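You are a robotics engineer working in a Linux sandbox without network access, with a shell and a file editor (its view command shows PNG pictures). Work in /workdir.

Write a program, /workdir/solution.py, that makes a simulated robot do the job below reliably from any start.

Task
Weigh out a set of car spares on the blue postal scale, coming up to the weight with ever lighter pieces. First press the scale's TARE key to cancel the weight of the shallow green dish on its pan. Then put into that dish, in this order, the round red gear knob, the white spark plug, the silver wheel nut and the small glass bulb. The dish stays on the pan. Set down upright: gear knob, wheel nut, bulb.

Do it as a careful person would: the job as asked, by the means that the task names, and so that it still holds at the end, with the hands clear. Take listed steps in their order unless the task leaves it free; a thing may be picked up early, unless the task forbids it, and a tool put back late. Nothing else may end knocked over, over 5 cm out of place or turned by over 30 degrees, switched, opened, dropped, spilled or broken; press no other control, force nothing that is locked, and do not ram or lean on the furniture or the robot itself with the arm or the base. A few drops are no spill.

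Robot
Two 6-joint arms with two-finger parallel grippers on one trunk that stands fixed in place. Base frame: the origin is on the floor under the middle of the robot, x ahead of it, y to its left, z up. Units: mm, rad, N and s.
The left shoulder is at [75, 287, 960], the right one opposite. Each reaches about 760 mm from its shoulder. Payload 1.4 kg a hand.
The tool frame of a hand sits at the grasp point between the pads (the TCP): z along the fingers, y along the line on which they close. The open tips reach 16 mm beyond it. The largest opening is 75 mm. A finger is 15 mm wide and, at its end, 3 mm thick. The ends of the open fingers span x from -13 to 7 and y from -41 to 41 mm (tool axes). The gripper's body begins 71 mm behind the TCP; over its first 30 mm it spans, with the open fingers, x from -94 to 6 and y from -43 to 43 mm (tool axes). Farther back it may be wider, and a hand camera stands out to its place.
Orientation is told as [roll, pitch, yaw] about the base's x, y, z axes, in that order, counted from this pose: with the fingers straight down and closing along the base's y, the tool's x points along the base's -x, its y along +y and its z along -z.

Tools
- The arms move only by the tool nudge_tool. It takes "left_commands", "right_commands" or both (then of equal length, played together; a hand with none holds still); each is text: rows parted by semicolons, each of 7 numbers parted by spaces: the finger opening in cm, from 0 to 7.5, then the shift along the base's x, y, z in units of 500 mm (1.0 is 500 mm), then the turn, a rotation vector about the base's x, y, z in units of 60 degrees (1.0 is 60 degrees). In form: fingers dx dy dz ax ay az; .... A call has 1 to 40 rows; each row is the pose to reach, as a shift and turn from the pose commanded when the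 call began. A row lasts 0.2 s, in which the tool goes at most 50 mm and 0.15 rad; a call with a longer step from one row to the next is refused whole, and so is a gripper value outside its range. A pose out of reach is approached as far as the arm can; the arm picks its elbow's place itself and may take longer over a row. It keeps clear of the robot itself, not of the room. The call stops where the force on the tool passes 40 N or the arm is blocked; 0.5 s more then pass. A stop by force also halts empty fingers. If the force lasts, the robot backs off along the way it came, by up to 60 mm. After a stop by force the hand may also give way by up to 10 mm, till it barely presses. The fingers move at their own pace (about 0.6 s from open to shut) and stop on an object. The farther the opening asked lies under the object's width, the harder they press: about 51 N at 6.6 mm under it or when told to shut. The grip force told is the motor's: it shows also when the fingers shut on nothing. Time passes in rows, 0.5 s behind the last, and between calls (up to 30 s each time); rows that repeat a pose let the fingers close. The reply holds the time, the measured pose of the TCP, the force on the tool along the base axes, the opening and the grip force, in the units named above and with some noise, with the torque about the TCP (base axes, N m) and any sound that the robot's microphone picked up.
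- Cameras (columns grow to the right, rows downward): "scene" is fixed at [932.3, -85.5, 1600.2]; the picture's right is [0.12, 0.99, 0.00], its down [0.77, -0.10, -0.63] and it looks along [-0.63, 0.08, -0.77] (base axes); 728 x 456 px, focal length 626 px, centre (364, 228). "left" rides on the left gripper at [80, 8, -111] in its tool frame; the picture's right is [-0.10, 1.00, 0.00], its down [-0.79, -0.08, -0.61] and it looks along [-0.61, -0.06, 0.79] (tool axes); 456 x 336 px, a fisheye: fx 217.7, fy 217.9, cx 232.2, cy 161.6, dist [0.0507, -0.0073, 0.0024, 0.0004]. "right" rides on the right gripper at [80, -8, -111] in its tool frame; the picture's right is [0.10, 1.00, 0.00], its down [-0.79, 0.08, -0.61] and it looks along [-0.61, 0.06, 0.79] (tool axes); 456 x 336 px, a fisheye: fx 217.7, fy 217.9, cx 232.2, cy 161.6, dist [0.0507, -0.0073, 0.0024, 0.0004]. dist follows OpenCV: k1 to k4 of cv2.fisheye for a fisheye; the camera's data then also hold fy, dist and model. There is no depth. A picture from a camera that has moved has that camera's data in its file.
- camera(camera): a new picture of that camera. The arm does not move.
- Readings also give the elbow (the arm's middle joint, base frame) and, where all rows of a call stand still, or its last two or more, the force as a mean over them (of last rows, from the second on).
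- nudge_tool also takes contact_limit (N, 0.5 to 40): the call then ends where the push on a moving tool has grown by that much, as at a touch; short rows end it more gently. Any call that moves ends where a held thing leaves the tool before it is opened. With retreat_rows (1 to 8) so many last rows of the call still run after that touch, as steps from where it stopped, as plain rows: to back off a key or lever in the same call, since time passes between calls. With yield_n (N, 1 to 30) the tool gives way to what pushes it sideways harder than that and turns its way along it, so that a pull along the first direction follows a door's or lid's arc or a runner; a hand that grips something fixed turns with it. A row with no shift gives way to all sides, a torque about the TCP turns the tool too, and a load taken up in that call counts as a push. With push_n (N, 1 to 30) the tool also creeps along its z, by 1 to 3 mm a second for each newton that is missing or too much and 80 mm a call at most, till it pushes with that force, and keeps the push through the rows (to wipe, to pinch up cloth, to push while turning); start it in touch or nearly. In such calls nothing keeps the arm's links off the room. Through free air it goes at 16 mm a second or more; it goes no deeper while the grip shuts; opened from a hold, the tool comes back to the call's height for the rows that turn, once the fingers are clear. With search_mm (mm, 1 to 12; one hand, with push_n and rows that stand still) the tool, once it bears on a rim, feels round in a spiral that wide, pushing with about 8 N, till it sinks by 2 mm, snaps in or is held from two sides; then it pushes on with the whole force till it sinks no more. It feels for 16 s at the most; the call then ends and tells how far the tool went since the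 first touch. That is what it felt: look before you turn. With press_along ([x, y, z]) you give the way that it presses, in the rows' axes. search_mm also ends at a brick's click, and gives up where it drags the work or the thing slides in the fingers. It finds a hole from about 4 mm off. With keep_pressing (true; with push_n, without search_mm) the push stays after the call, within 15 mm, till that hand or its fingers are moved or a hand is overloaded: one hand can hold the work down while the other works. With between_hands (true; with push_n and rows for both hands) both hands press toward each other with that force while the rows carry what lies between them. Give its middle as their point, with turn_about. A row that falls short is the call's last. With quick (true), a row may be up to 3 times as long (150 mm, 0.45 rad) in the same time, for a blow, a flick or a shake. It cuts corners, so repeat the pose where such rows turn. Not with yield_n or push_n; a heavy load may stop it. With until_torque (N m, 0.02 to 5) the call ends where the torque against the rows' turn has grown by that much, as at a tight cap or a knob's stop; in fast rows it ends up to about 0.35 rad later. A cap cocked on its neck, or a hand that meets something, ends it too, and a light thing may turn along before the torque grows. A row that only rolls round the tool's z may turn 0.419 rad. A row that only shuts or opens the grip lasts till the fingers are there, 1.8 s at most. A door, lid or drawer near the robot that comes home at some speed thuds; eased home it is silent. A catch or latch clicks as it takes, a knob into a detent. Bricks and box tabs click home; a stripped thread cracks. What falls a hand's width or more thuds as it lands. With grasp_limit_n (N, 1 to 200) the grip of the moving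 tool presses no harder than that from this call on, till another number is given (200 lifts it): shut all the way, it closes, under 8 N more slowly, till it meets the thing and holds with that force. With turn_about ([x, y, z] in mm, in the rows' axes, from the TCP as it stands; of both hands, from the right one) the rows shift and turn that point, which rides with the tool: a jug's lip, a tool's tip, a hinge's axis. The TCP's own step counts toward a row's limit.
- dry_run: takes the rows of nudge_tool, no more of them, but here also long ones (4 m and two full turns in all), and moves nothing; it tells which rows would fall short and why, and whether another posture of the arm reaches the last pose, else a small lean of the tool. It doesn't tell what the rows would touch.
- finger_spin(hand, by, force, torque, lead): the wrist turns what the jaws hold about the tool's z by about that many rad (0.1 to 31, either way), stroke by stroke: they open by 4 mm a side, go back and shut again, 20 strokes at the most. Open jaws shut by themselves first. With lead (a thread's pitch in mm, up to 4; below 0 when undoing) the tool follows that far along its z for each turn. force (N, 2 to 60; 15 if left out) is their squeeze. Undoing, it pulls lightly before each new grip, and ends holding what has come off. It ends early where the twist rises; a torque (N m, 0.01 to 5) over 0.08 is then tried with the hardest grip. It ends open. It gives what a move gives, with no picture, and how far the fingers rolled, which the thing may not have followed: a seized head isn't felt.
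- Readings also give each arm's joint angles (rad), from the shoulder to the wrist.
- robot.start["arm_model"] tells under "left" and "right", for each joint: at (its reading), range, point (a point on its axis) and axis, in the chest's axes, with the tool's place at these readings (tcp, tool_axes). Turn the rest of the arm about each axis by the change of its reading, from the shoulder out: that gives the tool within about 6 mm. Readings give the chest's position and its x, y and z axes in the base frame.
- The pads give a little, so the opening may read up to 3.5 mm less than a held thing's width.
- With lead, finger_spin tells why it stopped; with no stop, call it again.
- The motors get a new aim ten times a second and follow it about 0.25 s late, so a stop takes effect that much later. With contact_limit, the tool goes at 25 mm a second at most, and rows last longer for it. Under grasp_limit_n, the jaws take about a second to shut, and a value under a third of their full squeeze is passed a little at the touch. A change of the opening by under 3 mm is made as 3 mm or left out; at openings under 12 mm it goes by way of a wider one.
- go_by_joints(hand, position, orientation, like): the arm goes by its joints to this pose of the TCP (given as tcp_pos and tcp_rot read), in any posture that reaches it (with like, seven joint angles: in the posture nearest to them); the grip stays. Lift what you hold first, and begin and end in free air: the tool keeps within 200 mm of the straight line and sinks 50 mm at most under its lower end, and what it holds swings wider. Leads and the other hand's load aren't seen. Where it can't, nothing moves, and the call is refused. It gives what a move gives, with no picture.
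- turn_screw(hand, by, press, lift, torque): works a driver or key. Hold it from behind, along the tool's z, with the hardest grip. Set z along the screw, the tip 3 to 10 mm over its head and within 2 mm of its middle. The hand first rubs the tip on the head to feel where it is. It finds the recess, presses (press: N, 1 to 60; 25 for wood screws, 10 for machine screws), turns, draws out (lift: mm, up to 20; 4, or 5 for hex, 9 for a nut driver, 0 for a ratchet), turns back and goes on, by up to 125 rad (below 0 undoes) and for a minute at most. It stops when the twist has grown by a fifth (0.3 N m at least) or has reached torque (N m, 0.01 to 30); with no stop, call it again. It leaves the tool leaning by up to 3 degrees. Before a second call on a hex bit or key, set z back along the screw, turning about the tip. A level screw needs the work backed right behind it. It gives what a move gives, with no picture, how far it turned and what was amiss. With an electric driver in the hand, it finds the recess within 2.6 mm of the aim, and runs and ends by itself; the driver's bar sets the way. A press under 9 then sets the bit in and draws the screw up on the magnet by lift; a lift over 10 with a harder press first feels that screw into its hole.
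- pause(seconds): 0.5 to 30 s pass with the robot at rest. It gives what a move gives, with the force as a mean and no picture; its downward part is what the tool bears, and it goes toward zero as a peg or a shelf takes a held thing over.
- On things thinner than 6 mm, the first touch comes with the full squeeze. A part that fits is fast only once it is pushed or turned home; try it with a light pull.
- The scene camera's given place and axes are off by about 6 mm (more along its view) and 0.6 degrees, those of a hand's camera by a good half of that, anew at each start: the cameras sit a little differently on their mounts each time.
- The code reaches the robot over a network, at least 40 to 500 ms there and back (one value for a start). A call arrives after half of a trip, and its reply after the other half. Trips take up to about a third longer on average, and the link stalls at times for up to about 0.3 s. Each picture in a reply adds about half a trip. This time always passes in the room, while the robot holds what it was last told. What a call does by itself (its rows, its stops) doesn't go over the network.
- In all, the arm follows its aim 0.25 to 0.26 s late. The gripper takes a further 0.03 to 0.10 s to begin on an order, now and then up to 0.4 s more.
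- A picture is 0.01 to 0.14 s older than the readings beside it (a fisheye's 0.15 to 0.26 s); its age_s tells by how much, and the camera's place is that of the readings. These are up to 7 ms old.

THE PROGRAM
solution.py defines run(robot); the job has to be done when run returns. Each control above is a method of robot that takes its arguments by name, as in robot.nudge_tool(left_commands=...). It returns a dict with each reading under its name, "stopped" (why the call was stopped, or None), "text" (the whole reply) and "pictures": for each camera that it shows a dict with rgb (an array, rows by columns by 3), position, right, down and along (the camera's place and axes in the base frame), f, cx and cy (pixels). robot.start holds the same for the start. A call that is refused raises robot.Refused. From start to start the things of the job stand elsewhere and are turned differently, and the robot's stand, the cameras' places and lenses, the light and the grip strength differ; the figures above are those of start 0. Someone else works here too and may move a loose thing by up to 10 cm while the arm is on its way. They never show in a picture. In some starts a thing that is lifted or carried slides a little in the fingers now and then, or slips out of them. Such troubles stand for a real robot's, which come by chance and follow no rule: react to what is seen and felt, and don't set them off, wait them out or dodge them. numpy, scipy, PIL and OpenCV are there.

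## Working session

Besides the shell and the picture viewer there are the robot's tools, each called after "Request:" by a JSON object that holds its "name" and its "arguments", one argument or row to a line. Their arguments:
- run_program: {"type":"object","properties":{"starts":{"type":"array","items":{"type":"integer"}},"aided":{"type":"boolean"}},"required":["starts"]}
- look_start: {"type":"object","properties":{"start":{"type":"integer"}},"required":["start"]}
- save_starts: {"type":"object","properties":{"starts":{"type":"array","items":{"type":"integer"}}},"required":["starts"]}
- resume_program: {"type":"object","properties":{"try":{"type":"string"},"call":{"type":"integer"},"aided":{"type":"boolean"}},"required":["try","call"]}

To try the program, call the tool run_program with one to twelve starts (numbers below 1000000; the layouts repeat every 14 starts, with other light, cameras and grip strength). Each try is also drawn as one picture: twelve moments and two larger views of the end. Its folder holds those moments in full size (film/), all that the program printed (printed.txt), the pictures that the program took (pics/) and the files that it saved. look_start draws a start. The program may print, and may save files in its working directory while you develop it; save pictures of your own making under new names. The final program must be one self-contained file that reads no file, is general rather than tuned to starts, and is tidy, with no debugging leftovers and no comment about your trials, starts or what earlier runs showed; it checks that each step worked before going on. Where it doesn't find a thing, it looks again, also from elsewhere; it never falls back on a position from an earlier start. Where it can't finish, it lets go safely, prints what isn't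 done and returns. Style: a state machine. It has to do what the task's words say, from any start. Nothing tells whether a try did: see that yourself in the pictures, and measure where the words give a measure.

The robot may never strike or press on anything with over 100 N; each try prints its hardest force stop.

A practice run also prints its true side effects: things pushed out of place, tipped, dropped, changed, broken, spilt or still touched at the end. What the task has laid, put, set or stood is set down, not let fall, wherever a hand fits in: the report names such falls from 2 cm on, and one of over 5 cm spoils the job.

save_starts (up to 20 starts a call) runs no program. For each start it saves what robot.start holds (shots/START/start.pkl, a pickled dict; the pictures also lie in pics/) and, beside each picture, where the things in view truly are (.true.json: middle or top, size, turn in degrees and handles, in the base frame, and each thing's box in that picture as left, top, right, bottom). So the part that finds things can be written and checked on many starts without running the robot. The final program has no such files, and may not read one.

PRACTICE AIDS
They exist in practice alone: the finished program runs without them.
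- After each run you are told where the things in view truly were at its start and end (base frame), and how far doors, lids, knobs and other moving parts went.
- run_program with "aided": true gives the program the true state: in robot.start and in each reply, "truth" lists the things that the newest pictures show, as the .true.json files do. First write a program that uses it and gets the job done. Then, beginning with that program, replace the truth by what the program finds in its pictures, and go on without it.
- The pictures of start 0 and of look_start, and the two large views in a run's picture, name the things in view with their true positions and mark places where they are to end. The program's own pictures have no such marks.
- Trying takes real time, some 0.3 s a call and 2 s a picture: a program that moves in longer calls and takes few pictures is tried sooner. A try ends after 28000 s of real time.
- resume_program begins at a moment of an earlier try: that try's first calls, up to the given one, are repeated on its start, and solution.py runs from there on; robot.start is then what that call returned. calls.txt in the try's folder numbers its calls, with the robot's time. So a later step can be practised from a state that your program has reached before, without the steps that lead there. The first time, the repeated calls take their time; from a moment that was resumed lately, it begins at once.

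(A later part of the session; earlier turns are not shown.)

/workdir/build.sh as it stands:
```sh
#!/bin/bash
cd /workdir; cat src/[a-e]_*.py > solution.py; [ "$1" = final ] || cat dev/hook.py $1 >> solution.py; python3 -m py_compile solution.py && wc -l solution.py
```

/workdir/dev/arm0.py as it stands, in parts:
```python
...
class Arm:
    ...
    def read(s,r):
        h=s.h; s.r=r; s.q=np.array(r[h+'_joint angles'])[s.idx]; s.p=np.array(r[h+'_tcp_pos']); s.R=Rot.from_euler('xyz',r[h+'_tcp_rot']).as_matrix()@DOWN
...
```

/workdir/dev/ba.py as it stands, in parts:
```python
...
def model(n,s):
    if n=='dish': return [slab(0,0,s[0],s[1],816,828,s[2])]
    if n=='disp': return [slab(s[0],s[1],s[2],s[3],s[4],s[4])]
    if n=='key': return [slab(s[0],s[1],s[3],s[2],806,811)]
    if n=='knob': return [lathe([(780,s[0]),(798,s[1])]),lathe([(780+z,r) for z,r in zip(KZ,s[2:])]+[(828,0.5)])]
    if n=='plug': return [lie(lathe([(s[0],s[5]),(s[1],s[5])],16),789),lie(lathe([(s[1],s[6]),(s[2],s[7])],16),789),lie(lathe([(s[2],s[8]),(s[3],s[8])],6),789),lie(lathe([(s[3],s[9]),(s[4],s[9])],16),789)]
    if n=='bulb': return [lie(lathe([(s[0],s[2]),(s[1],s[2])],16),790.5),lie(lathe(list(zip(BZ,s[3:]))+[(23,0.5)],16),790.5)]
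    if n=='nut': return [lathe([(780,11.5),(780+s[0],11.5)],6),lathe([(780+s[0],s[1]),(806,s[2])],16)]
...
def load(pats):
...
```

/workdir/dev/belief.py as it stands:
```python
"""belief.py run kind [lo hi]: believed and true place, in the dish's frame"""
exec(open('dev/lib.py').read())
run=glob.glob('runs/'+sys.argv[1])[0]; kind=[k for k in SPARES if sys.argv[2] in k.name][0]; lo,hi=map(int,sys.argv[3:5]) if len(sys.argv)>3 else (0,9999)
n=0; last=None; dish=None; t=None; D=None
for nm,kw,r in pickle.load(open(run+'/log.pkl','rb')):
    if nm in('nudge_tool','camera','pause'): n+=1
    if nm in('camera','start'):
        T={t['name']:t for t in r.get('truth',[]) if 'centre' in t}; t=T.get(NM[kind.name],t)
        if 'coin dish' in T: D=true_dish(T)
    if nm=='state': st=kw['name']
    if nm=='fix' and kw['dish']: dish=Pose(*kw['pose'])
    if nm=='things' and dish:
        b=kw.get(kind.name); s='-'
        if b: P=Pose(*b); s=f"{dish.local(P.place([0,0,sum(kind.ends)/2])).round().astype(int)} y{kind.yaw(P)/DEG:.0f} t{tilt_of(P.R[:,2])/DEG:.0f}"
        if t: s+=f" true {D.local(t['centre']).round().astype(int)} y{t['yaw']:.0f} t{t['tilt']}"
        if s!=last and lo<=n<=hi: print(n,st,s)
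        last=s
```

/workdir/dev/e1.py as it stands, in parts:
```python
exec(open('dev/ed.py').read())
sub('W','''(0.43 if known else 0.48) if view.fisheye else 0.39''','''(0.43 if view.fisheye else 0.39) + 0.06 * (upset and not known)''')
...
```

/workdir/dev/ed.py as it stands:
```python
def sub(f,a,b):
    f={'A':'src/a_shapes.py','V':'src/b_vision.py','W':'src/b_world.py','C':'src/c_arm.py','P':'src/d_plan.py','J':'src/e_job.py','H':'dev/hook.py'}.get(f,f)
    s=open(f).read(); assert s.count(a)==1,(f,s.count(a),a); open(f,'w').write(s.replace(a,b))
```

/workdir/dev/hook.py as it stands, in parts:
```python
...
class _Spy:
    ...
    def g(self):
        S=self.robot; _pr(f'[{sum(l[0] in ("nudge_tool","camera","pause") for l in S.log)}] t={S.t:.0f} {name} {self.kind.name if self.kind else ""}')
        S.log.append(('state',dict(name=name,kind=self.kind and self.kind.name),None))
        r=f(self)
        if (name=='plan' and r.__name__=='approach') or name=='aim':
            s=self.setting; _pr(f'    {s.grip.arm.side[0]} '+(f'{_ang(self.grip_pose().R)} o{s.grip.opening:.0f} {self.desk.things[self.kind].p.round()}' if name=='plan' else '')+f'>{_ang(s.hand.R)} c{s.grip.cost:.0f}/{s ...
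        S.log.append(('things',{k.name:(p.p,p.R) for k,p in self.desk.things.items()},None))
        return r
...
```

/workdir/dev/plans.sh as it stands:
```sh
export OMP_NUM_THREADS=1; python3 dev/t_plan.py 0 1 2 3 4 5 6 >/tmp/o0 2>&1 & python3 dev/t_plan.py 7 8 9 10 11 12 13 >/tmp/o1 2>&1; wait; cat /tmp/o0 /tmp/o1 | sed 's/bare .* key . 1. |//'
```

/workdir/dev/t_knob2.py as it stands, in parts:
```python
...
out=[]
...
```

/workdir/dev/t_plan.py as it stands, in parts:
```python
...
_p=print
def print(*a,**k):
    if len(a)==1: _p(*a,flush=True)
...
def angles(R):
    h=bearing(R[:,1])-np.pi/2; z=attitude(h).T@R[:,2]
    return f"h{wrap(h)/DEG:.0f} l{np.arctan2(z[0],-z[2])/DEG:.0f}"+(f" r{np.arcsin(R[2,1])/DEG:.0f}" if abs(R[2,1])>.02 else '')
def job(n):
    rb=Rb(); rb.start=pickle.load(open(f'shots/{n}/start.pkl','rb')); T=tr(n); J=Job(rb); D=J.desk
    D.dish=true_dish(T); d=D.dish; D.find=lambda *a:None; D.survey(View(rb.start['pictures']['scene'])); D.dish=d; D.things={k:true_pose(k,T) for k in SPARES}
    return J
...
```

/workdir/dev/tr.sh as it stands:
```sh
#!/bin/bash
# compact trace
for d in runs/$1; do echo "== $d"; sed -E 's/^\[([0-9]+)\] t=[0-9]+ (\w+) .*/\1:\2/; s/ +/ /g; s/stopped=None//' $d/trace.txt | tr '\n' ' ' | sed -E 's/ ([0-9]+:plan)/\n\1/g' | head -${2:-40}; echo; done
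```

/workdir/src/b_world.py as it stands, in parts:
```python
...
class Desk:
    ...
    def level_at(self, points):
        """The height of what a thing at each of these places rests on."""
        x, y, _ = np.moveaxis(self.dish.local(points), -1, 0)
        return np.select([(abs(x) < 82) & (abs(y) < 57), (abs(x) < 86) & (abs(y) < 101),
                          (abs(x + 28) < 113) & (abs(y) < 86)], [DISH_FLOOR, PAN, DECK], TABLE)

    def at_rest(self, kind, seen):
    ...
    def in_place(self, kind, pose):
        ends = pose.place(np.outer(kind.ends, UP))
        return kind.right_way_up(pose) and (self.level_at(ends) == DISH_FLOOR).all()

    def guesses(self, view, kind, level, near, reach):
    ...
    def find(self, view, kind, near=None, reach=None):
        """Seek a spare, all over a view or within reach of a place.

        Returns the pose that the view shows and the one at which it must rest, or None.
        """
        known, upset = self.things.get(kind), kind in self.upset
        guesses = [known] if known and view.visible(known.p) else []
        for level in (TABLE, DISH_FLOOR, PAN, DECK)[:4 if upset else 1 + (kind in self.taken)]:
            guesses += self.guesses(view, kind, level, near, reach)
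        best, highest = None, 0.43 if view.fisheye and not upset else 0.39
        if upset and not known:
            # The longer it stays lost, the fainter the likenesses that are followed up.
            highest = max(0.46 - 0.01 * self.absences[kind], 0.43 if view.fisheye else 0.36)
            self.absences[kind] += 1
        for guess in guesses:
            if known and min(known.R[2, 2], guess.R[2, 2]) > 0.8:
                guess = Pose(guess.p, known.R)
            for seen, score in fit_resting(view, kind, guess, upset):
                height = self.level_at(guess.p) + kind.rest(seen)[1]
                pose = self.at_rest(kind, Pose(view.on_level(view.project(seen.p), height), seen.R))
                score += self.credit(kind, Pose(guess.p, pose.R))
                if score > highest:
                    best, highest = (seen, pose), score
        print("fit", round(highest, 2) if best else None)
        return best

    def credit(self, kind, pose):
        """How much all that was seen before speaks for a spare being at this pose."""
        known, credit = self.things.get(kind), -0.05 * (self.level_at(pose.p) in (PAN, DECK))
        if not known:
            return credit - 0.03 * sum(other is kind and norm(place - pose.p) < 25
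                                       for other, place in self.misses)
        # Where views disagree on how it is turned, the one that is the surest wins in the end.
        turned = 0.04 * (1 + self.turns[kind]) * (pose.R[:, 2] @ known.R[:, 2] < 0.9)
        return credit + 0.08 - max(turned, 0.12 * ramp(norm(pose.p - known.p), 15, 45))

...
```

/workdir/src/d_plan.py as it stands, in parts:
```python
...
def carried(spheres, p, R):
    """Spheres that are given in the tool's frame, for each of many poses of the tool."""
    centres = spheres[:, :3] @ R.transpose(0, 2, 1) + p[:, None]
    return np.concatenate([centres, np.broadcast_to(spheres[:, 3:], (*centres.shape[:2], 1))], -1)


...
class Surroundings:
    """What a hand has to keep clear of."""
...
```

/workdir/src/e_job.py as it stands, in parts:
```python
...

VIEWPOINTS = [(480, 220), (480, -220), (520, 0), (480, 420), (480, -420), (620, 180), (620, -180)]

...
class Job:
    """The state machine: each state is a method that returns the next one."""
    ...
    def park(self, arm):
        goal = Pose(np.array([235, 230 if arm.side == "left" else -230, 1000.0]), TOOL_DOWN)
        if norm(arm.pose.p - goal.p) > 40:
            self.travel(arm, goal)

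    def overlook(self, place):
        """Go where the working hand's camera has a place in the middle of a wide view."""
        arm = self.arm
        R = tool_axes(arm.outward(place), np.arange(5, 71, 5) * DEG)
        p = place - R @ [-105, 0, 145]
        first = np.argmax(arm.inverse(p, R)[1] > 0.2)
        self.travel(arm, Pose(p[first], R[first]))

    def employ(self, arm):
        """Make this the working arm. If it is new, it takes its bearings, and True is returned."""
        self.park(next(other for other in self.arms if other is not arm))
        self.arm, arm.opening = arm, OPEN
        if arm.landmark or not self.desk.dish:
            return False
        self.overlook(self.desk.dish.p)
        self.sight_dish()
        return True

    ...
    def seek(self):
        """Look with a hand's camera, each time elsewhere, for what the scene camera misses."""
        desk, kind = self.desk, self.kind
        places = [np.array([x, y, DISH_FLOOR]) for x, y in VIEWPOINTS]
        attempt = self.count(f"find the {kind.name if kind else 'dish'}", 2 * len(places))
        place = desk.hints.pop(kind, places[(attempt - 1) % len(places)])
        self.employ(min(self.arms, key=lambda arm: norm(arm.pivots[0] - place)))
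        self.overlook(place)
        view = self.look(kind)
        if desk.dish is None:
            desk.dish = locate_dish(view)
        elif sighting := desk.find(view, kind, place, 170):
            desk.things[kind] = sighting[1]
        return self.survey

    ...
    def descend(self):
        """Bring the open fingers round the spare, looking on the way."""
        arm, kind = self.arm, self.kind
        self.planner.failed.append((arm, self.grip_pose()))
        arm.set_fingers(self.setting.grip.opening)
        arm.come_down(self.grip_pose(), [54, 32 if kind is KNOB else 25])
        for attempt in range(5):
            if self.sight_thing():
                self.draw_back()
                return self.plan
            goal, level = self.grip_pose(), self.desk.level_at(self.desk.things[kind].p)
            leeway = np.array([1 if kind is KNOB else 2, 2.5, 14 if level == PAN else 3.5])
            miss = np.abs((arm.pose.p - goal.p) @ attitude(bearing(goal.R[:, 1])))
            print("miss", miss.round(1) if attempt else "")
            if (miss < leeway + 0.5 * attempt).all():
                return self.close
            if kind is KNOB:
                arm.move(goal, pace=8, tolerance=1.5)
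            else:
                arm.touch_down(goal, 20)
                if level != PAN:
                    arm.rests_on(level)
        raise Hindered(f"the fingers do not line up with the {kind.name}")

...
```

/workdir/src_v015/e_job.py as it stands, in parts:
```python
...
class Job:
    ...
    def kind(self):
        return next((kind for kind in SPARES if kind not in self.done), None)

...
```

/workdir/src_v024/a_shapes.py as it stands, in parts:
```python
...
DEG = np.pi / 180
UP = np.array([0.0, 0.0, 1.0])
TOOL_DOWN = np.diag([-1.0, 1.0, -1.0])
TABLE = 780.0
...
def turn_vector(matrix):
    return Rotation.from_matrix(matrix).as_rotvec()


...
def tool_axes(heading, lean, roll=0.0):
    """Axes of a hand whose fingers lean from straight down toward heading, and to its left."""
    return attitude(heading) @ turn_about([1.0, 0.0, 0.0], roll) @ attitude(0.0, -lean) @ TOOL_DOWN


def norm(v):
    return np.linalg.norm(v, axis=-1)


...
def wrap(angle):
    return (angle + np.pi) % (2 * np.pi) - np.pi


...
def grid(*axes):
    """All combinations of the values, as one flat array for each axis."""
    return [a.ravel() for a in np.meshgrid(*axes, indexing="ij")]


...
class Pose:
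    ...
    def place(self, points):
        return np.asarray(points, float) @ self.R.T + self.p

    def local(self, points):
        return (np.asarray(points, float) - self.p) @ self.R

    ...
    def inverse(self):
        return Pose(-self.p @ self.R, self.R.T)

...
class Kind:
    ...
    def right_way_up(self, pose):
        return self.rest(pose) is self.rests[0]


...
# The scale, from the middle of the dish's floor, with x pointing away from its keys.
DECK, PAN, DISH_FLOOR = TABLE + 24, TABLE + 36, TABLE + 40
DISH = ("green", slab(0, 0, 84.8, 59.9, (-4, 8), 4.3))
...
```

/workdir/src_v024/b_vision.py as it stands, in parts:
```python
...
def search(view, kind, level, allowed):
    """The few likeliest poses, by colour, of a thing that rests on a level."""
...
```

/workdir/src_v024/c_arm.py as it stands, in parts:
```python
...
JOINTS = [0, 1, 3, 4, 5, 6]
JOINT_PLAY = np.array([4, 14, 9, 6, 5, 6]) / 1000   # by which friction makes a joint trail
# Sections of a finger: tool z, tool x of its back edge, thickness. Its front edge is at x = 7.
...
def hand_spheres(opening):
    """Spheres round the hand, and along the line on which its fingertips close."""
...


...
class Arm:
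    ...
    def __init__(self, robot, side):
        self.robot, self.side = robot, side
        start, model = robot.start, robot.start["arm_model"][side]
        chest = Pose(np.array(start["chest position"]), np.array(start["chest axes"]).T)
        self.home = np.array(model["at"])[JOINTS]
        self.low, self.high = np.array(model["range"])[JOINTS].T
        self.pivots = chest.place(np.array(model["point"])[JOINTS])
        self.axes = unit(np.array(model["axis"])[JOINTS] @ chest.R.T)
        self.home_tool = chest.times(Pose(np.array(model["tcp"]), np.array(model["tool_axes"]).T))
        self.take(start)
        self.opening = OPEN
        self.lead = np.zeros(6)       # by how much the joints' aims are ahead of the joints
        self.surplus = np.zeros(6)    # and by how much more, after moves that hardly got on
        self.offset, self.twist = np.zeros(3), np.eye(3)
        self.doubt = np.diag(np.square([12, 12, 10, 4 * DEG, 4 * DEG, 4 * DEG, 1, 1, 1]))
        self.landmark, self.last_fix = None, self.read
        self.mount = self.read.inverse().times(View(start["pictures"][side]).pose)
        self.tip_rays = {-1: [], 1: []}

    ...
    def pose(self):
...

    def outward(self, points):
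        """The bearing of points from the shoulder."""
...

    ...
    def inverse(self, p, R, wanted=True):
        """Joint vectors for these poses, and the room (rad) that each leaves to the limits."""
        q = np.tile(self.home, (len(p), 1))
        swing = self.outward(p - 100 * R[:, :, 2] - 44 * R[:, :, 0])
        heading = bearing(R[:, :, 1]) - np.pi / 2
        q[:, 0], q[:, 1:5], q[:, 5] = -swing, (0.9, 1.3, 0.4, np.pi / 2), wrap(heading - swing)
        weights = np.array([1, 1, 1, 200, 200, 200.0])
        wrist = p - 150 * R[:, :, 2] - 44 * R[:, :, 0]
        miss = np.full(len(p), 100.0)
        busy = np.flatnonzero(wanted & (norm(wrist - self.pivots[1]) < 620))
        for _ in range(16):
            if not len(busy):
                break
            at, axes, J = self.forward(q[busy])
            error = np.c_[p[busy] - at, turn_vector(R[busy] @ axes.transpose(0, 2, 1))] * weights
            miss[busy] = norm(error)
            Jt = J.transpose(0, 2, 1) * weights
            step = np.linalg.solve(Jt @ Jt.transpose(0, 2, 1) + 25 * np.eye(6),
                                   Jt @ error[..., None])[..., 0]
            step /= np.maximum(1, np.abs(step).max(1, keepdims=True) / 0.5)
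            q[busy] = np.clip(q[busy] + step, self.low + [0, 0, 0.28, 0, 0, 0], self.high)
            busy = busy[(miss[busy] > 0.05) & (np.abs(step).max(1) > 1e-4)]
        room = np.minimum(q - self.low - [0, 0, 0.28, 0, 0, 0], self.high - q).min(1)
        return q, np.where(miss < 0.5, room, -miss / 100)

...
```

```bash
cd /workdir && dev/tr.sh '028*start2' 75 | sed -n 3,9p | cut -c1-420; python3 dev/belief.py '028*start2' plug; python3 dev/rep.py '028*'
```

```text
17:plan  r h0 l45 o75 [ 552. -317. 810.]>h15 l45 c10/17 at [ 55. -18. 30.] 17:approach fit 0.93 19:descend fit 0.95 miss  fit 0.77 miss [3.1 3.5 0.9] fit 0.79 miss [1.6 0.4 0.9] 29:close width 42.9 30:aim  r >h15 l45 c10/12 at [55. 6. 30.] 30:carry 32:set_down dish 0.95 dish 0.95 rest [2.7 4.2 3.8] 42:inspect fit 0.9 43:survey fit 0.97 fit 0.71 fit 0.73 fit 0.62
45:plan  r h52 l30 o46 [ 600. -165. 789.]>h0 l30 c3/4 at [-35. -24. 9.] 45:approach fit 0.77 47:descend fit 0.73 miss  fit 0.64 miss [0.9 0. 0.9] 59:close width 14.5 60:aim  r >h0 l31 c3/5 at [-35. -24. 9.] 60:carry carry: test drop 64:recover 65:survey fit 0.97 fit 0.58 fit 0.73 fit 0.62
67:plan 67:seek fit None 69:survey fit 0.97 fit 0.58 fit 0.73 fit 0.62
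71:plan 71:seek fit 0.44 73:survey fit 0.97 fit 0.49 fit 0.73 fit 0.62
75:plan The spark plug fell into the dish, and no hand fits in to set it down anew.
75:plan  l h16 l22 o50 [507. 273. 789.]>h0 l22 c1/2 at [-55. 18. 9.] 75:approach dish 0.77
77:plan  l h16 l22 o50 [507. 273. 789.]>h0 l22 c1/2 at [-55. 18. 9.] 77:approach fit 0.63 79:descend fit 0.66 miss  fit 0.74 miss [1.8 6.9 1.4] fit 0.73 miss [2.5 2.8 1.1] 93:close width 19.4 94:aim  l >h-15 l23 c1/1 at [-55. 18. 9.] 94:carry 96:set_down dish 0.88 dish 0.93 rest [-0.9 0.3 0.1] 107:inspect fit 0.63 108:survey fit 0.97 fit 0.49 fit 0.73 fit 0.75
17 tare [  22 -150  -31] y-128 t90 true [  16 -149  -31] y-39 t0
47 approach [  22 -152  -31] y-128 t90 true [  16 -149  -31] y-39 t0
59 descend [  21 -151  -31] y-128 t90 true [  16 -149  -31] y-39 t0
60 close - true [  16 -149  -31] y-39 t0
67 survey [-37 -60   5] y-174 t90 true [-36 -59  17] y-89 t0
67 plan - true [-36 -59  17] y-89 t0
71 survey [-37 -60   5] y-174 t90 true [-36 -59  17] y-89 t0
71 plan - true [-36 -59  17] y-89 t0
73 seek [-34 -50   9] y-177 t90 true [-36 -59  17] y-89 t0
108 inspect [-34 -50   9] y-177 t90 true [-37 -58  17] y-89 t0
141 inspect [-34 -50   9] y-177 t90 true [-37 -59  17] y-90 t0
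028_start1 [53 -2]t0 [-20 -24]t0 [ 3 19]t0 [-36  14]t0 minfit 0.46 mindish 0.76 plans 8 grips 5 Done.
  62-70 survey/plug: plug [ 543 -110  825  105    0] d[108 131]
  129-132 descend/bulb: bulb [568 172 790 110   0] d[79 17]
028_start10 [51 31]t0 [-24 -16]t0 [-145  231]t0 [-16 161]t0 minfit 0.47 mindish 0.63 plans 7 grips 4 Not done: wheel nut, bulb
  22-28 survey/knob: knob [ 582 -187  799 -151   68] d[52 28]
  67-75 survey/plug: plug [ 567 -194  789  125    0] d[130 127]
  75-77 approach/plug: plug [ 512 -197  789  126    0] d[-55  -3]
  77-80 descend/plug: plug [ 491 -199  789  126    0] d[-21  -2]
028_start2 [53  7]t0 [-37 -59]t0 [-55  19]t0 [-8  0]t0 minfit 0.44 mindish 0.68 plans 9 grips 4 Done.
  59-67 survey/plug: plug [552 -65 837 -89   0] d[-54  89]
028_start3 [56 -8]t0 [-19 -23]t0 [17 19]t0 [-40  21]t0 minfit 0.45 mindish 0.78 plans 8 grips 5 Done.
  44-47 descend/plug: plug [ 623 -289  789   68    0] d[ -4 -57]
  61-68 survey/plug: plug [ 547 -114  825   96    0] d[-76 175]
028_start5 [ 60 -12]t0 [-21 -24]t0 [17 16]t0 [-37  20]t0 minfit 0.4 mindish 0.58 plans 7 grips 5 Done.
  53-61 survey/plug: plug [615 -68 825 -73   0] d[ 81 224]
028_start6 [-35  34]t0 [ 26 -22]t90 [-48 -28]t0 [38 19]t0 minfit 0.41 mindish 0.69 plans 8 grips 5 Done.
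  17-20 descend/knob: knob [ 446 -329  804   -1    0] d[ -7 -96]
  55-63 survey/plug: plug [516 -63 823 -14  90] d[-39 137]
  68-76 descend/plug: plug [516 -63 823 -22  90] d[0 0]
  76-80 set_down/plug: plug [ 548    6  891 -152   94] d[32 69]
  80-82 set_down/plug: plug [542   6 840 -52  90] d[-6  0]
  82-89 inspect/plug: plug [539  -2 827 114  90] d[-3 -8]
  114-126 inspect/ nut: plug [539  -2 827 145  90] d[0 0]
  146-153 inspect/bulb: plug [539  -2 827 137  90] d[0 0]
028_start7 [54  1]t0 [-18 -25]t90 [-54  16]t0 [-6 25]t0 minfit 0.51 mindish 0.71 plans 12 grips 5 Done.
  47-55 survey/plug: plug [ 542 -125  823  -87   90] d[ 68 193]
  65-70 set_down/plug: plug [ 546  -53  893 -156   93] d[ 4 72]
  70-72 set_down/plug: plug [ 539  -51  846 -120   92] d[-7  2]
  72-80 inspect/plug: plug [539 -56 827 -33  90] d[ 0 -5]
  104-108 set_down/ nut:  nut [571 -12 894 -61  18] d[  31 -151]
  152-154 set_down/bulb: plug [539 -56 827  66  90] d[0 0]
  154-165 inspect/bulb: plug [539 -56 827 -23  90] d[0 0]
028_start9 [-55  15]t0 [ 28 -22]t90 [-2 14]t0 [41 23]t0 minfit 0.42 mindish 0.62 plans 7 grips 5 Done.
  48-56 survey/plug: plug [521 -82 823 122  90] d[-15 243]
  61-68 descend/plug: plug [521 -82 823 106  90] d[0 0]
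  82-86 set_down/plug: plug [544 -11 883  29  93] d[23 71]
  86-88 set_down/plug: plug [545 -10 846  55  91] d[1 1]
  88-96 inspect/plug: plug [550 -13 827  -4  90] d[ 5 -3]
  123-131 inspect/ nut: plug [550 -13 827 -18  90] d[0 0]
  157-165 inspect/bulb: plug [550 -13 827 -28  90] d[0 0]
```

```bash
cd /workdir && python3 - <<'E'
__name__='x'; exec(open('dev/t_plan.py').read())
J=job(0)
for a in J.arms: _p(a.side,a.axes.round(2).tolist(),a.home.round(2).tolist(),a.low.round(2).tolist(),a.high.round(2).tolist())
x,y,h,l=grid(np.arange(350,650,50),np.arange(-200,500,100),np.arange(-120,121,15)*DEG,np.arange(-30,46,15)*DEG)
L=J.arms[0].inverse(np.c_[x,y,0*x+800],tool_axes(h,l)); R=J.arms[1].inverse(np.c_[x,-y,0*x+800],tool_axes(-h,l))
_p((L[1]>0.09).sum(),(R[1]>0.09).sum()); k=np.flatnonzero((L[1]>.2)&(R[1]>.2))[[5,300]]; _p(L[0][k].round(2).tolist(),R[0][k].round(2).tolist())
E
cat > dev/x_cross.py <<'E'
def run(robot):
    import re
    J=Job(robot); L,a=J.arms; J.park(L); J.park(a); out=[]
    for r,z,tw,lean in product((330,430,530,600),(800,900),(-60,0,60),(0,30)):
        b=np.arange(0.5,1.16,0.05); p=a.pivots[0]*[1,1,0]+np.c_[r*np.cos(b),r*np.sin(b),0*b+z]; R=tool_axes(b+tw*DEG,lean*DEG)
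        q,room=a.inverse(p,R)
        if room[0]<0.05: continue
        rows=np.c_[(p-a.read.p)/500,turn_vector(R@a.read.R.T)/(60*DEG)]
        t=robot.dry_run(right_commands=';'.join('7.5 '+' '.join('%.5f'%v for v in row) for row in rows))['text']
        m=re.search(r'row (\d+): the arm would meet the other',t)
        out.append(f"{r} {z} {tw} {lean}:"+(f"{q[int(m[1])-1,0]:.2f}" if m else 'x' if 'short' in t and 'row' in t else '-'))
    print(' | '.join(out)); print(t[:400])
E
./build.sh dev/x_cross.py
```

```text
left [[0.0, 0.0, -1.0], [0.66, 0.75, 0.0], [0.66, 0.75, 0.0], [0.66, 0.75, 0.0], [0.75, -0.66, 0.0], [0.0, 0.01, 1.0]] [0.73, 0.21, 1.47, 1.45, 1.56, 0.72] [-2.58, -1.54, 0.03, -1.54, 0.03, -2.06] [3.02, 2.06, 3.05, 1.54, 3.11, 2.06]
right [[0.0, 0.0, 1.0], [-0.43, 0.9, 0.0], [-0.43, 0.9, 0.0], [-0.43, 0.9, 0.0], [-0.9, -0.43, -0.0], [-0.0, 0.0, -1.0]] [0.44, 0.11, 1.7, 1.34, 1.57, 0.45] [-2.58, -1.54, 0.03, -1.54, 0.03, -2.06] [3.02, 2.06, 3.05, 1.54, 3.11, 2.06]
2008 1608
[[1.04, 0.87, 1.47, 0.01, 1.57, -0.0], [0.01, 0.68, 1.88, 0.87, 2.01, -0.97]] [[1.05, 0.87, 1.47, 0.01, 1.57, -0.0], [0.01, 0.68, 1.87, 0.87, 2.01, -0.97]]
1933 solution.py
```

Request:
{"name": "run_program", "arguments": {
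  "starts": [0],
  "aided": true
}}

```text
start 0: the program ran to its end; ended at 12 s after 33 calls; force stops 0; side effects: none; picture: runs/029_start0/film.png
truly, at the start (base frame, mm): postal scale tare key middle [410.0, -78.0, 809.0], slid to -0.0 (shut 0.0, open 3.0); gear knob middle [457.0, -282.0, 804.0], turned -74.0 degrees; coin dish top [523.0, -21.0, 819.0], turned 1.0 degrees; spark plug middle [524.0, -333.0, 789.0], turned -171.0 degrees; wheel nut middle [382.0, 277.0, 793.0], turned -122.0 degrees; tail lamp bulb middle [504.0, 308.0, 790.0], turned 75.0 degrees; postal scale middle [495.0, -22.0, 798.0], turned -89.0 degrees; coin dish middle [523.0, -21.0, 822.0], turned 1.0 degrees; rubber stamp middle [670.0, -128.0, 819.0], turned -89.0 degrees
truly, at the end (base frame, mm): postal scale tare key middle [410.0, -78.0, 809.0], slid to -0.0 (shut 0.0, open 3.0); gear knob middle [457.0, -282.0, 804.0], turned -74.0 degrees; coin dish top [523.0, -21.0, 819.0], turned 1.0 degrees; spark plug middle [524.0, -333.0, 789.0], turned -171.0 degrees; wheel nut middle [382.0, 277.0, 793.0], turned -122.0 degrees; tail lamp bulb middle [504.0, 308.0, 790.0], turned 75.0 degrees; postal scale middle [495.0, -22.0, 798.0], turned -89.0 degrees; coin dish middle [523.0, -21.0, 822.0], turned 1.0 degrees
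truly, parts that move: postal scale tare key slides from 0 (shut) to 3 (open) mm: -0 at the start, -0 to -0 on the way, -0 at the end
330 800 -60 0:- | 330 800 -60 30:x | 330 800 0 0:x | 330 800 0 30:x | 330 800 60 0:x | 330 800 60 30:x | 330 900 -60 0:- | 330 900 -60 30:- | 330 900 0 0:- | 330 900 0 30:- | 330 900 60 0:- | 330 900 60 30:- | 430 800 -60 0:- | 430 800 -60 30:x | 430 800 0 0:1.10 | 430 800 0 30:x | 430 800 60 0:0.91 | 430 800 60 30:- | 430 900 -60 0:1.02 | 430 900 -60 30:1.15 | 430 900 0 0:1.00 | 430 900 0 30:- | 430 900 60 0:0.74 | 430 900 60 30:- | 530 800 -60 30:1.03 | 530 800 0 30:1.10 | 530 800 60 30:0.84 | 530 900 -60 30:1.03 | 530 900 0 30:1.05 | 530 900 60 30:0.80 | 600 800 0 30:1.00
right hand would fall short: row 11, 12, 13, 14 (row 11: the arm would meet the other arm; short by 14.0 mm and 0.017 rad; no clear posture reaches the last pose from here; it does with the tool turned by [0.227, 0.07, 0.087] rad about the base axes)
```

```bash
cd /workdir && grep -n -A3 'def park' src_v020/e_job.py src_v023/e_job.py | grep goal; python3 - <<'E'
import pickle,numpy as np
from PIL import Image
for n in range(14):
    s=pickle.load(open(f'shots/{n}/start.pkl','rb')); print(n,np.round(s['pictures']['scene']['position']),np.round(s['left_tcp_pos']),np.round(s['right_tcp_pos']),round(s['chest position'][2]))
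E
H=300 python3 dev/show.py '024*start40' '[1,41,123]' 3 1
```

```text
src_v020/e_job.py-130-        goal = Pose(np.array([330, 330 if arm.side == "left" else -330, 1000.0]), TOOL_DOWN)
src_v020/e_job.py-131-        if norm(arm.pose.p - goal.p) > 40:
src_v020/e_job.py-132-            self.travel(arm, goal)
src_v023/e_job.py-129-        goal = Pose(np.array([330, 330 if arm.side == "left" else -330, 1000.0]), TOOL_DOWN)
src_v023/e_job.py-130-        if norm(arm.pose.p - goal.p) > 40:
src_v023/e_job.py-131-            self.travel(arm, goal)
0 [ 932.  -86. 1600.] [ 260.   82. 1010.] [ 287. -170.  984.] 960
1 [ 932.  -92. 1457.] [316. 103. 985.] [ 300. -144.  984.] 960
2 [1016.  133. 1486.] [311. 122. 984.] [ 310. -122.  984.] 960
3 [1023. -265. 1391.] [310. 120. 985.] [ 289. -166.  984.] 960
4 [ 961.  -13. 1626.] [266.  64. 985.] [ 302. -254.  984.] 960
5 [ 894.   93. 1594.] [316. 102. 985.] [ 312. -116.  985.] 960
6 [ 968.  100. 1493.] [307. 128. 985.] [ 315. -110.  984.] 960
7 [ 998.    4. 1450.] [ 250.  109. 1022.] [ 297. -152.  985.] 960
8 [ 786. -326. 1517.] [304. 133. 985.] [ 257.  -93. 1028.] 960
9 [ 948.  459. 1876.] [296. 150. 984.] [ 303. -138.  984.] 960
10 [ 837. -496. 1401.] [264.  67. 985.] [ 327. -220.  985.] 960
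11 [ 884.  -39. 1605.] [293. 161. 984.] [ 310. -121.  985.] 960
12 [ 784.  456. 1545.] [ 272.  284. 1018.] [273.   8. 985.] 960
13 [1006. -433. 1470.] [267.  60. 985.] [ 329. -215.  984.] 960
```

View /workdir/pics/m.png

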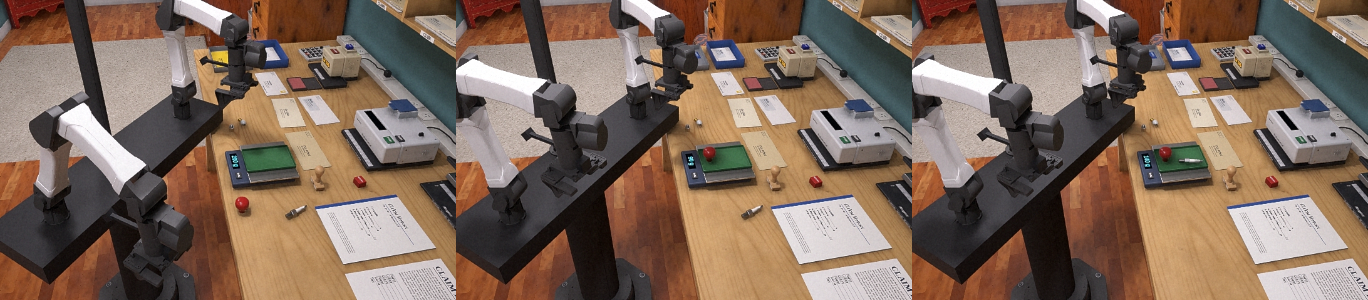

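```bash
cd /workdir && python3 - <<'E'
exec(open('dev/ed.py').read())
sub('C','''        self.robot, self.side = robot, side
''','''        self.robot, self.side, self.sign = robot, side, 1 if side == "left" else -1
''')
sub('C','''        q[:, 0], q[:, 1:5], q[:, 5] = -swing, (0.9, 1.3, 0.4, np.pi / 2), wrap(heading - swing)
''','''        q[:, 0], q[:, 5] = -self.sign * swing, self.sign * wrap(heading - swing)
''')
sub('C','''        q = np.tile(self.home, (len(p), 1))
        swing''','''        q = np.tile([0, 0.9, 1.3, 0.4, np.pi / 2, 0], (len(p), 1))
        swing''')
sub('J','''np.array([235, 230 if arm.side == "left" else -230, 1000.0])''','''np.array([225, 290 * arm.sign, 1000.0])''')
sub('A','''DECK, PAN, DISH_FLOOR = TABLE + 24, TABLE + 36, TABLE + 40''','''DECK, PAN, DISH_FLOOR, RIM = TABLE + 24, TABLE + 36, TABLE + 40, TABLE + 48
LEDGES = (DECK, PAN, RIM)''')
sub('W','''        return np.select([(abs(x) < 82) & (abs(y) < 57), (abs(x) < 86) & (abs(y) < 101),
                          (abs(x + 28) < 113) & (abs(y) < 86)], [DISH_FLOOR, PAN, DECK], TABLE)
''','''        areas = [(0, 75, 50), (0, 88, 63), (0, 86, 101), (-28, 113, 86)]
        return np.select([(abs(x - middle) < half_x) & (abs(y) < half_y)
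                          for middle, half_x, half_y in areas], [DISH_FLOOR, RIM, PAN, DECK], TABLE)
''')
sub('W','''        ends = pose.place(np.outer(kind.ends, UP))
        return kind.right_way_up(pose) and (self.level_at(ends) == DISH_FLOOR).all()
''','''        ends = self.dish.local(pose.place(np.outer(kind.ends, UP)))
        return kind.right_way_up(pose) and (np.abs(ends[:, :2]) < (82, 54)).all()
''')
sub('W','''(TABLE, DISH_FLOOR, PAN, DECK)[:4 if upset''','''(TABLE, DISH_FLOOR, *LEDGES)[:None if upset''')
sub('W','''(self.level_at(pose.p) in (PAN, DECK))''','''(self.level_at(pose.p) in LEDGES)''')
sub('J','''14 if level == PAN else 3.5''','''14 if level in LEDGES else 3.5''')
sub('J','''                if level != PAN:''','''                if level not in LEDGES:''')
sub('dev/x_cross.py','''f"{q[int(m[1])-1,0]:.2f}"''','''f"{q[int(m[1])-1,0]:.2f}/b{b[int(m[1])-1]:.2f}"''')
__name__='x'; exec(open('dev/t_plan.py').read())
J=job(0)
x,y,h,l=grid(np.arange(350,650,50),np.arange(-200,500,100),np.arange(-120,121,15)*DEG,np.arange(-30,46,15)*DEG)
L=J.arms[0].inverse(np.c_[x,y,0*x+800],tool_axes(h,l)); R=J.arms[1].inverse(np.c_[x,-y,0*x+800],tool_axes(-h,l))
_p((L[1]>0.09).sum(),(R[1]>0.09).sum()); _p(J.arms[0].inverse(np.array([[225,290,1000.]]),TOOL_DOWN[None])[0].round(2).tolist())
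E
./build.sh dev/x_cross.py
```

```text
2008 2006
[[0.05, -0.24, 1.95, 1.42, 1.57, 0.05]]
1935 solution.py
```

Request:
{"name": "run_program", "arguments": {
  "starts": [0],
  "aided": true
}}

```text
start 0: the program ran to its end; ended at 12 s after 33 calls; force stops 0; side effects: none; picture: runs/030_start0/film.png
truly, at the start (base frame, mm): postal scale tare key middle [410.0, -78.0, 809.0], slid to -0.0 (shut 0.0, open 3.0); gear knob middle [457.0, -282.0, 804.0], turned -74.0 degrees; coin dish top [523.0, -21.0, 819.0], turned 1.0 degrees; spark plug middle [524.0, -333.0, 789.0], turned -171.0 degrees; wheel nut middle [382.0, 277.0, 793.0], turned -122.0 degrees; tail lamp bulb middle [504.0, 308.0, 790.0], turned 75.0 degrees; postal scale middle [495.0, -22.0, 798.0], turned -89.0 degrees; coin dish middle [523.0, -21.0, 822.0], turned 1.0 degrees; rubber stamp middle [670.0, -128.0, 819.0], turned -89.0 degrees
truly, at the end (base frame, mm): postal scale tare key middle [410.0, -78.0, 809.0], slid to -0.0 (shut 0.0, open 3.0); gear knob middle [457.0, -282.0, 804.0], turned -74.0 degrees; coin dish top [523.0, -21.0, 819.0], turned 1.0 degrees; spark plug middle [524.0, -333.0, 789.0], turned -171.0 degrees; wheel nut middle [382.0, 277.0, 793.0], turned -122.0 degrees; tail lamp bulb middle [504.0, 308.0, 790.0], turned 75.0 degrees; postal scale middle [495.0, -22.0, 798.0], turned -89.0 degrees; coin dish middle [523.0, -21.0, 822.0], turned 1.0 degrees
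truly, parts that move: postal scale tare key slides from 0 (shut) to 3 (open) mm: -0 at the start, -0 to -0 on the way, -0 at the end
330 800 -60 0:- | 330 800 -60 30:x | 330 800 0 0:x | 330 800 0 30:x | 330 800 60 0:x | 330 800 60 30:x | 330 900 -60 0:- | 330 900 -60 30:- | 330 900 0 0:- | 330 900 0 30:- | 330 900 60 0:- | 330 900 60 30:- | 430 800 -60 0:- | 430 800 -60 30:x | 430 800 0 0:- | 430 800 0 30:x | 430 800 60 0:x | 430 800 60 30:- | 430 900 -60 0:- | 430 900 -60 30:- | 430 900 0 0:1.15/b1.15 | 430 900 0 30:- | 430 900 60 0:- | 430 900 60 30:- | 530 800 -60 30:x | 530 800 0 30:- | 530 800 60 30:- | 530 900 -60 30:1.08/b1.00 | 530 900 0 30:- | 530 900 60 30:1.07/b1.15 | 600 800 0 30:1.15/b1.15
right hand would fall short: row 14 (row 14: the arm would meet the other arm; short by 7.0 mm and 0.017 rad; no clear posture reaches the last pose from here; it does with the tool turned by [0.227, 0.07, 0.087] rad about the base axes)
```

```bash
cd /workdir && python3 - <<'E'
exec(open('dev/ed.py').read())
sub('C','''        self.low, self.high = np.array(model["range"])[JOINTS].T
''','''        self.low, self.high = np.array(model["range"])[JOINTS].T
        self.low[2] = LEAST_BEND
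''')
sub('C','''self.low + [0, 0, 0.28, 0, 0, 0], self.high)''','''self.low, self.high)''')
sub('C','''        room = np.minimum(q - self.low - [0, 0, 0.28, 0, 0, 0], self.high - q).min(1)
''','''        room = np.c_[q - self.low, self.high - q, 4 * (MOST_CROSSING - q[:, 0])].min(1)
''')
sub('C','''JOINT_PLAY =''','''LEAST_BEND = 0.315      # a straighter elbow does not follow its aim
MOST_CROSSING = 0.97    # swung farther inward, an arm meets the parked one
JOINT_PLAY =''')
E
bash dev/plans.sh; ./build.sh
```

```text
0  r h1 l30>h15 l30 o75 c2/4 g99 [55 -6]| r h-81 l15>h90 l15 o46 c1/7 g44 [-55 -12]| l h-32 l22>h-45 l22 o50 c1/2 g11 [ 5 24]| l h-15 l22>h-30 l23 o50 c1/2 g10 [-15 -18]| 40s
1  r h11 l38>h15 l38 o75 c5/7 g99 [55  6]| r h-68 l23>h0 l22 o46 c2/8 g10 [-15  30]| l h3 l22>h0 l22 o50 c1/2 g12 [-55 -12]| l h21 l30>h-15 l30 o50 c3/3 g12 [ -5 -24]| 41s
2  r h3 l45>h45 l45 o75 c10/12 g69 [ 45 -24]| r h51 l38>h15 l38 o46 c7/12 g13 [ 5 24]| l h-21 l23>h0 l22 o50 c1/3 g16 [-55  24]| l h-65 l30>h-30 l30 o50 c3/5 g9 [-35 -18]| 28s
3  r h-1 l38>h15 l38 o75 c5/7 g99 [55 -6]| r h-23 l30>h15 l30 o46 c3/13 g6 [-15 -24]| l h-32 l23>h-45 l30 o50 c1/4 g12 [ 5 24]| l h73 l23>h-60 l22 o50 c2/4 g10 [-45  12]| 33s
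4  r h0 l38>h0 l38 o75 c5/7 g99 [ 55 -12]| r h-91 l23 r7>h0 l22 o37 c27/31 g16 [-5 30]| r h31 l23>h15 l22 o41 c3/4 g11 [ -5 -12]| l h-62 l37>h-60 l45 o50 c6/17 g11 [-45 -24]| 25s
5  r h15 l45>h45 l45 o75 c10/14 g99 [ 35 -24]| r h-64 l38>h15 l38 o46 c8/11 g9 [-5 24]| l h12 l23>h15 l30 o50 c1/10 g8 [-55  24]| l h-37 l30>h-45 l30 o50 c2/6 g9 [-45 -24]| 25s
6  r h13 l22>h60 l22 o75 c1/8 g92 [-45  30]| r h80 l30>h-15 l30 o46 c4/7 g14 [ 35 -24]| l h-78 l7>h-90 l15 o50 c1/5 g11 [-45 -30]| l h75 l22>h-30 l22 o50 c3/4 g11 [45 12]| 43s
7  r h19 l38>h15 l38 o75 c5/8 g99 [55 12]| r h11 l22>h0 l22 o46 c1/6 g11 [-15 -24]| l h-68 l22>h-45 l30 o50 c1/5 g13 [-5 24]| l h-96 l22>h-60 l22 o50 c2/6 g9 [-45  12]| 37s
8  l h-77 l37>h-15 l38 o75 c6/8 g99 [55  0]| r h3 l23 r7>h15 l23 o29 c24/26 g13 [-35  24]| l h-41 l22>h15 l22 o50 c1/3 g11 [-55 -18]| l h-39 l30>h-30 l30 o50 c3/5 g9 [ -5 -18]| 33s
9  r h14 l15>h15 l15 o75 c0/2 g99 [-55 -12]| r h10 l22>h15 l23 o46 c1/4 g11 [ 15 -24]| l h0 l22>h-60 l30 o50 c1/4 g14 [45 18]| l h79 l22>h-60 l23 o50 c3/5 g11 [-5 24]| 40s
10  r h5 l30>h15 l30 o75 c2/4 g99 [55 -6]| r h-40 l23>h-15 l22 o46 c1/6 g13 [-15  24]| l h-35 l23>h0 l22 o50 c1/2 g14 [-55 -12]| l h30 l30>h-15 l30 o50 c3/7 g9 [-15 -24]| 37s
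11  r h10 l38>h45 l38 o75 c5/10 g99 [ 45 -24]| r h-41 l30>h90 l30 o46 c4/12 g34 [-55  12]| l h2 l23>h0 l22 o50 c1/4 g11 [-25 -24]| l h-13 l22>h-30 l22 o50 c1/3 g9 [-5 18]| 33s
12  l h58 l-8>h30 l-8 o75 c2/4 g99 [-55   0]| l h63 l0 r-14>h45 l0 o37 c22/25 g11 [  5 -30]| l h-5 l-22>h45 l-14 o50 c21/24 g12 [-5 24]| l h-27 l-15 r-7>h75 l-15 o50 c5/10 g12 [45 24]| 24s
13  r h-9 l15>h75 l15 o75 c0/3 g99 [-35 -30]| r h-73 l38>h60 l37 o46 c8/11 g12 [45  6]| l h-12 l30>h-90 l30 o50 c4/5 g16 [-45  30]| l h48 l38>h-45 l37 o50 c6/8 g9 [ 5 18]| 33s
1926 solution.py
```

```bash
cd /workdir && python3 - <<'E'
__name__='x'; exec(open('dev/t_plan.py').read())
J=job(0)
for pl in [(601,12),(587,-5),(554,-49),(549,36),(442,273),(620,180),(620,-180),(480,420),(700,100)]:
    s=str(pl)
    for arm in J.arms:
        place=np.array([*pl,820.]); L=np.arange(5,71,5); R=tool_axes(arm.outward(place),L*DEG); p=place-R@[-105,0,145]; ok=arm.inverse(p,R)[1]>0.2
        s+=f' {arm.side} '+(f'{L[ok.argmax()]} z{p[ok.argmax(),2]:.0f}' if ok.any() else 'none')
    _p(s)
E
```

```text
(601, 12) left 15 z933 right 15 z933
(587, -5) left 15 z933 right 15 z933
(554, -49) left 15 z933 right 10 z945
(549, 36) left 10 z945 right 15 z933
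(442, 273) left 5 z955 right none
(620, 180) left 10 z945 right 30 z893
(620, -180) left 30 z893 right 10 z945
(480, 420) left 5 z955 right none
(700, 100) left 20 z920 right 35 z879
```

```bash
cd /workdir && python3 - <<'E'
exec(open('dev/ed.py').read())
sub('J','''VIEWPOINTS = [(480, 220), (480, -220), (520, 0), (480, 420), (480, -420), (620, 180), (620, -180)]''',
'''# Where to look for what is missing, measured from the dish, or else from the middle of the desk.
VIEWPOINTS = [(-60, 220, 0), (-60, -220, 0), (-20, 0, 0), (-60, 400, 0), (-60, -400, 0),
              (80, 180, 0), (80, -180, 0)]
WITHIN_REACH = Pose(np.array([520.0, 0.0, DISH_FLOOR]), np.eye(3))''')
sub('J','''        """Go where the working hand's camera has a place in the middle of a wide view."""
        arm = self.arm
        R = tool_axes(arm.outward(place), np.arange(5, 71, 5) * DEG)
        p = place - R @ [-105, 0, 145]
        first = np.argmax(arm.inverse(p, R)[1] > 0.2)
        self.travel(arm, Pose(p[first], R[first]))
''','''        """Give the working hand's camera a wide view of a place; tells whether it got there."""
        twist, lean = grid(np.array([0, 30, -30, 60, -60, 90, -90]), np.arange(5, 26, 5))
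        R = tool_axes(self.arm.outward(place) + twist * DEG, lean * DEG)
        p = place - R @ [-105, 0, 145]
        for k in np.flatnonzero(self.arm.inverse(p, R)[1] > 0.2):
            self.travel(self.arm, Pose(p[k], R[k]))
            return True
        return False
''')
sub('J','''        if arm.landmark or not self.desk.dish:
            return False
        self.overlook(self.desk.dish.p)
''','''        if arm.landmark or not self.desk.dish or not self.overlook(self.desk.dish.p):
            return False
''')
sub('J','''        places = [np.array([x, y, DISH_FLOOR]) for x, y in VIEWPOINTS]
''','''        places = (desk.dish or WITHIN_REACH).place(VIEWPOINTS)
''')
__name__='x'; exec(open('dev/t_plan.py').read())
for n in (5,6,12):
  J=job(n); s=''
  def travel(arm,g): 
    global s; s+=f' {arm.side[0]} {angles(g.R)} {g.p.round()} room {Surroundings(J.desk).room(carried(hand_spheres(75),g.p[None],g.R[None]),0)[0]:.0f}|'
  J.travel=travel
  for pl in J.desk.dish.place(VIEWPOINTS):
    J.arm=min(J.arms,key=lambda a:norm(a.pivots[0]-pl))
    if not J.overlook(pl): s+=' none|'
  _p(n,s)
E
./build.sh
```

```text
5  l h-9 l5 [406. 244. 955.] room 95| r h10 l5 [ 445. -233.  955.] room 95| l h-29 l15 [460.  78. 933.] room 95| l h13 l5 [392. 378. 955.] room 95| r h-10 l10 [ 449. -369.  945.] room 95| l h-10 l15 [528. 221. 933.] room 95| r h12 l20 [ 552. -192.  920.] room 95|
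6  l h-10 l5 [317. 253. 955.] room 92| r h13 l5 [ 356. -232.  955.] room 95| l h-33 l5 [393.  81. 955.] room 95| l h17 l5 [304. 376. 955.] room 76| r h-11 l5 [ 371. -363.  955.] room 95| l h-11 l10 [449. 228. 945.] room 95| r h15 l10 [ 482. -187.  945.] room 93|
12  l h28 l5 [155. 351. 955.] room 26| l h-26 l10 [420. 122. 945.] room 95| l h-6 l5 [311. 273. 955.] room 89| l h71 l5 [107. 435. 955.] room 26| r h21 l15 [ 518. -125.  933.] room 95| l h26 l5 [287. 412. 955.] room 56| l h-12 l10 [493. 210. 945.] room 95|
1930 solution.py
```

```bash
cd /workdir && python3 - <<'E'
exec(open('dev/ed.py').read())
sub('J','''        twist, lean = grid(np.array([0, 30, -30, 60, -60, 90, -90]), np.arange(5, 26, 5))
        R = tool_axes(self.arm.outward(place) + twist * DEG, lean * DEG)
        p = place - R @ [-105, 0, 145]
        for k in np.flatnonzero(self.arm.inverse(p, R)[1] > 0.2):
            self.travel(self.arm, Pose(p[k], R[k]))
            return True
        return False
''','''        arm = self.arm
        twist, lean = grid([0, 30, -30, 60, -60, 90, -90], np.arange(5, 26, 5))
        R = tool_axes(arm.outward(place) + twist * DEG, lean * DEG)
        p = place - R @ [-105, 0, 145]
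        fit = (arm.inverse(p, R)[1] > 0.2) & (norm(p - arm.pivots[0]) > 170)
        if fit.any():
            self.travel(arm, Pose(p[fit][0], R[fit][0]))
        return fit.any()
''')
__name__='x'; exec(open('dev/t_plan.py').read())
for n in (12,):
  J=job(n); s=str(J.arms[0].pivots[0])
  def travel(arm,g): 
    global s; s+=f' {arm.side[0]} {angles(g.R)} {g.p.round()}|'
  J.travel=travel
  for pl in J.desk.dish.place(VIEWPOINTS):
    J.arm=min(J.arms,key=lambda a:norm(a.pivots[0]-pl))
    if not J.overlook(pl): s+=' none|'
  _p(n,s)
E
./build.sh
```

```text
12 [ 60.2 300.2 919.3] l h88 l5 [254. 289. 955.]| l h-26 l10 [420. 122. 945.]| l h-6 l5 [311. 273. 955.]| l h101 l5 [167. 431. 955.]| r h21 l15 [ 518. -125.  933.]| l h26 l5 [287. 412. 955.]| l h-12 l10 [493. 210. 945.]|
1931 solution.py
```

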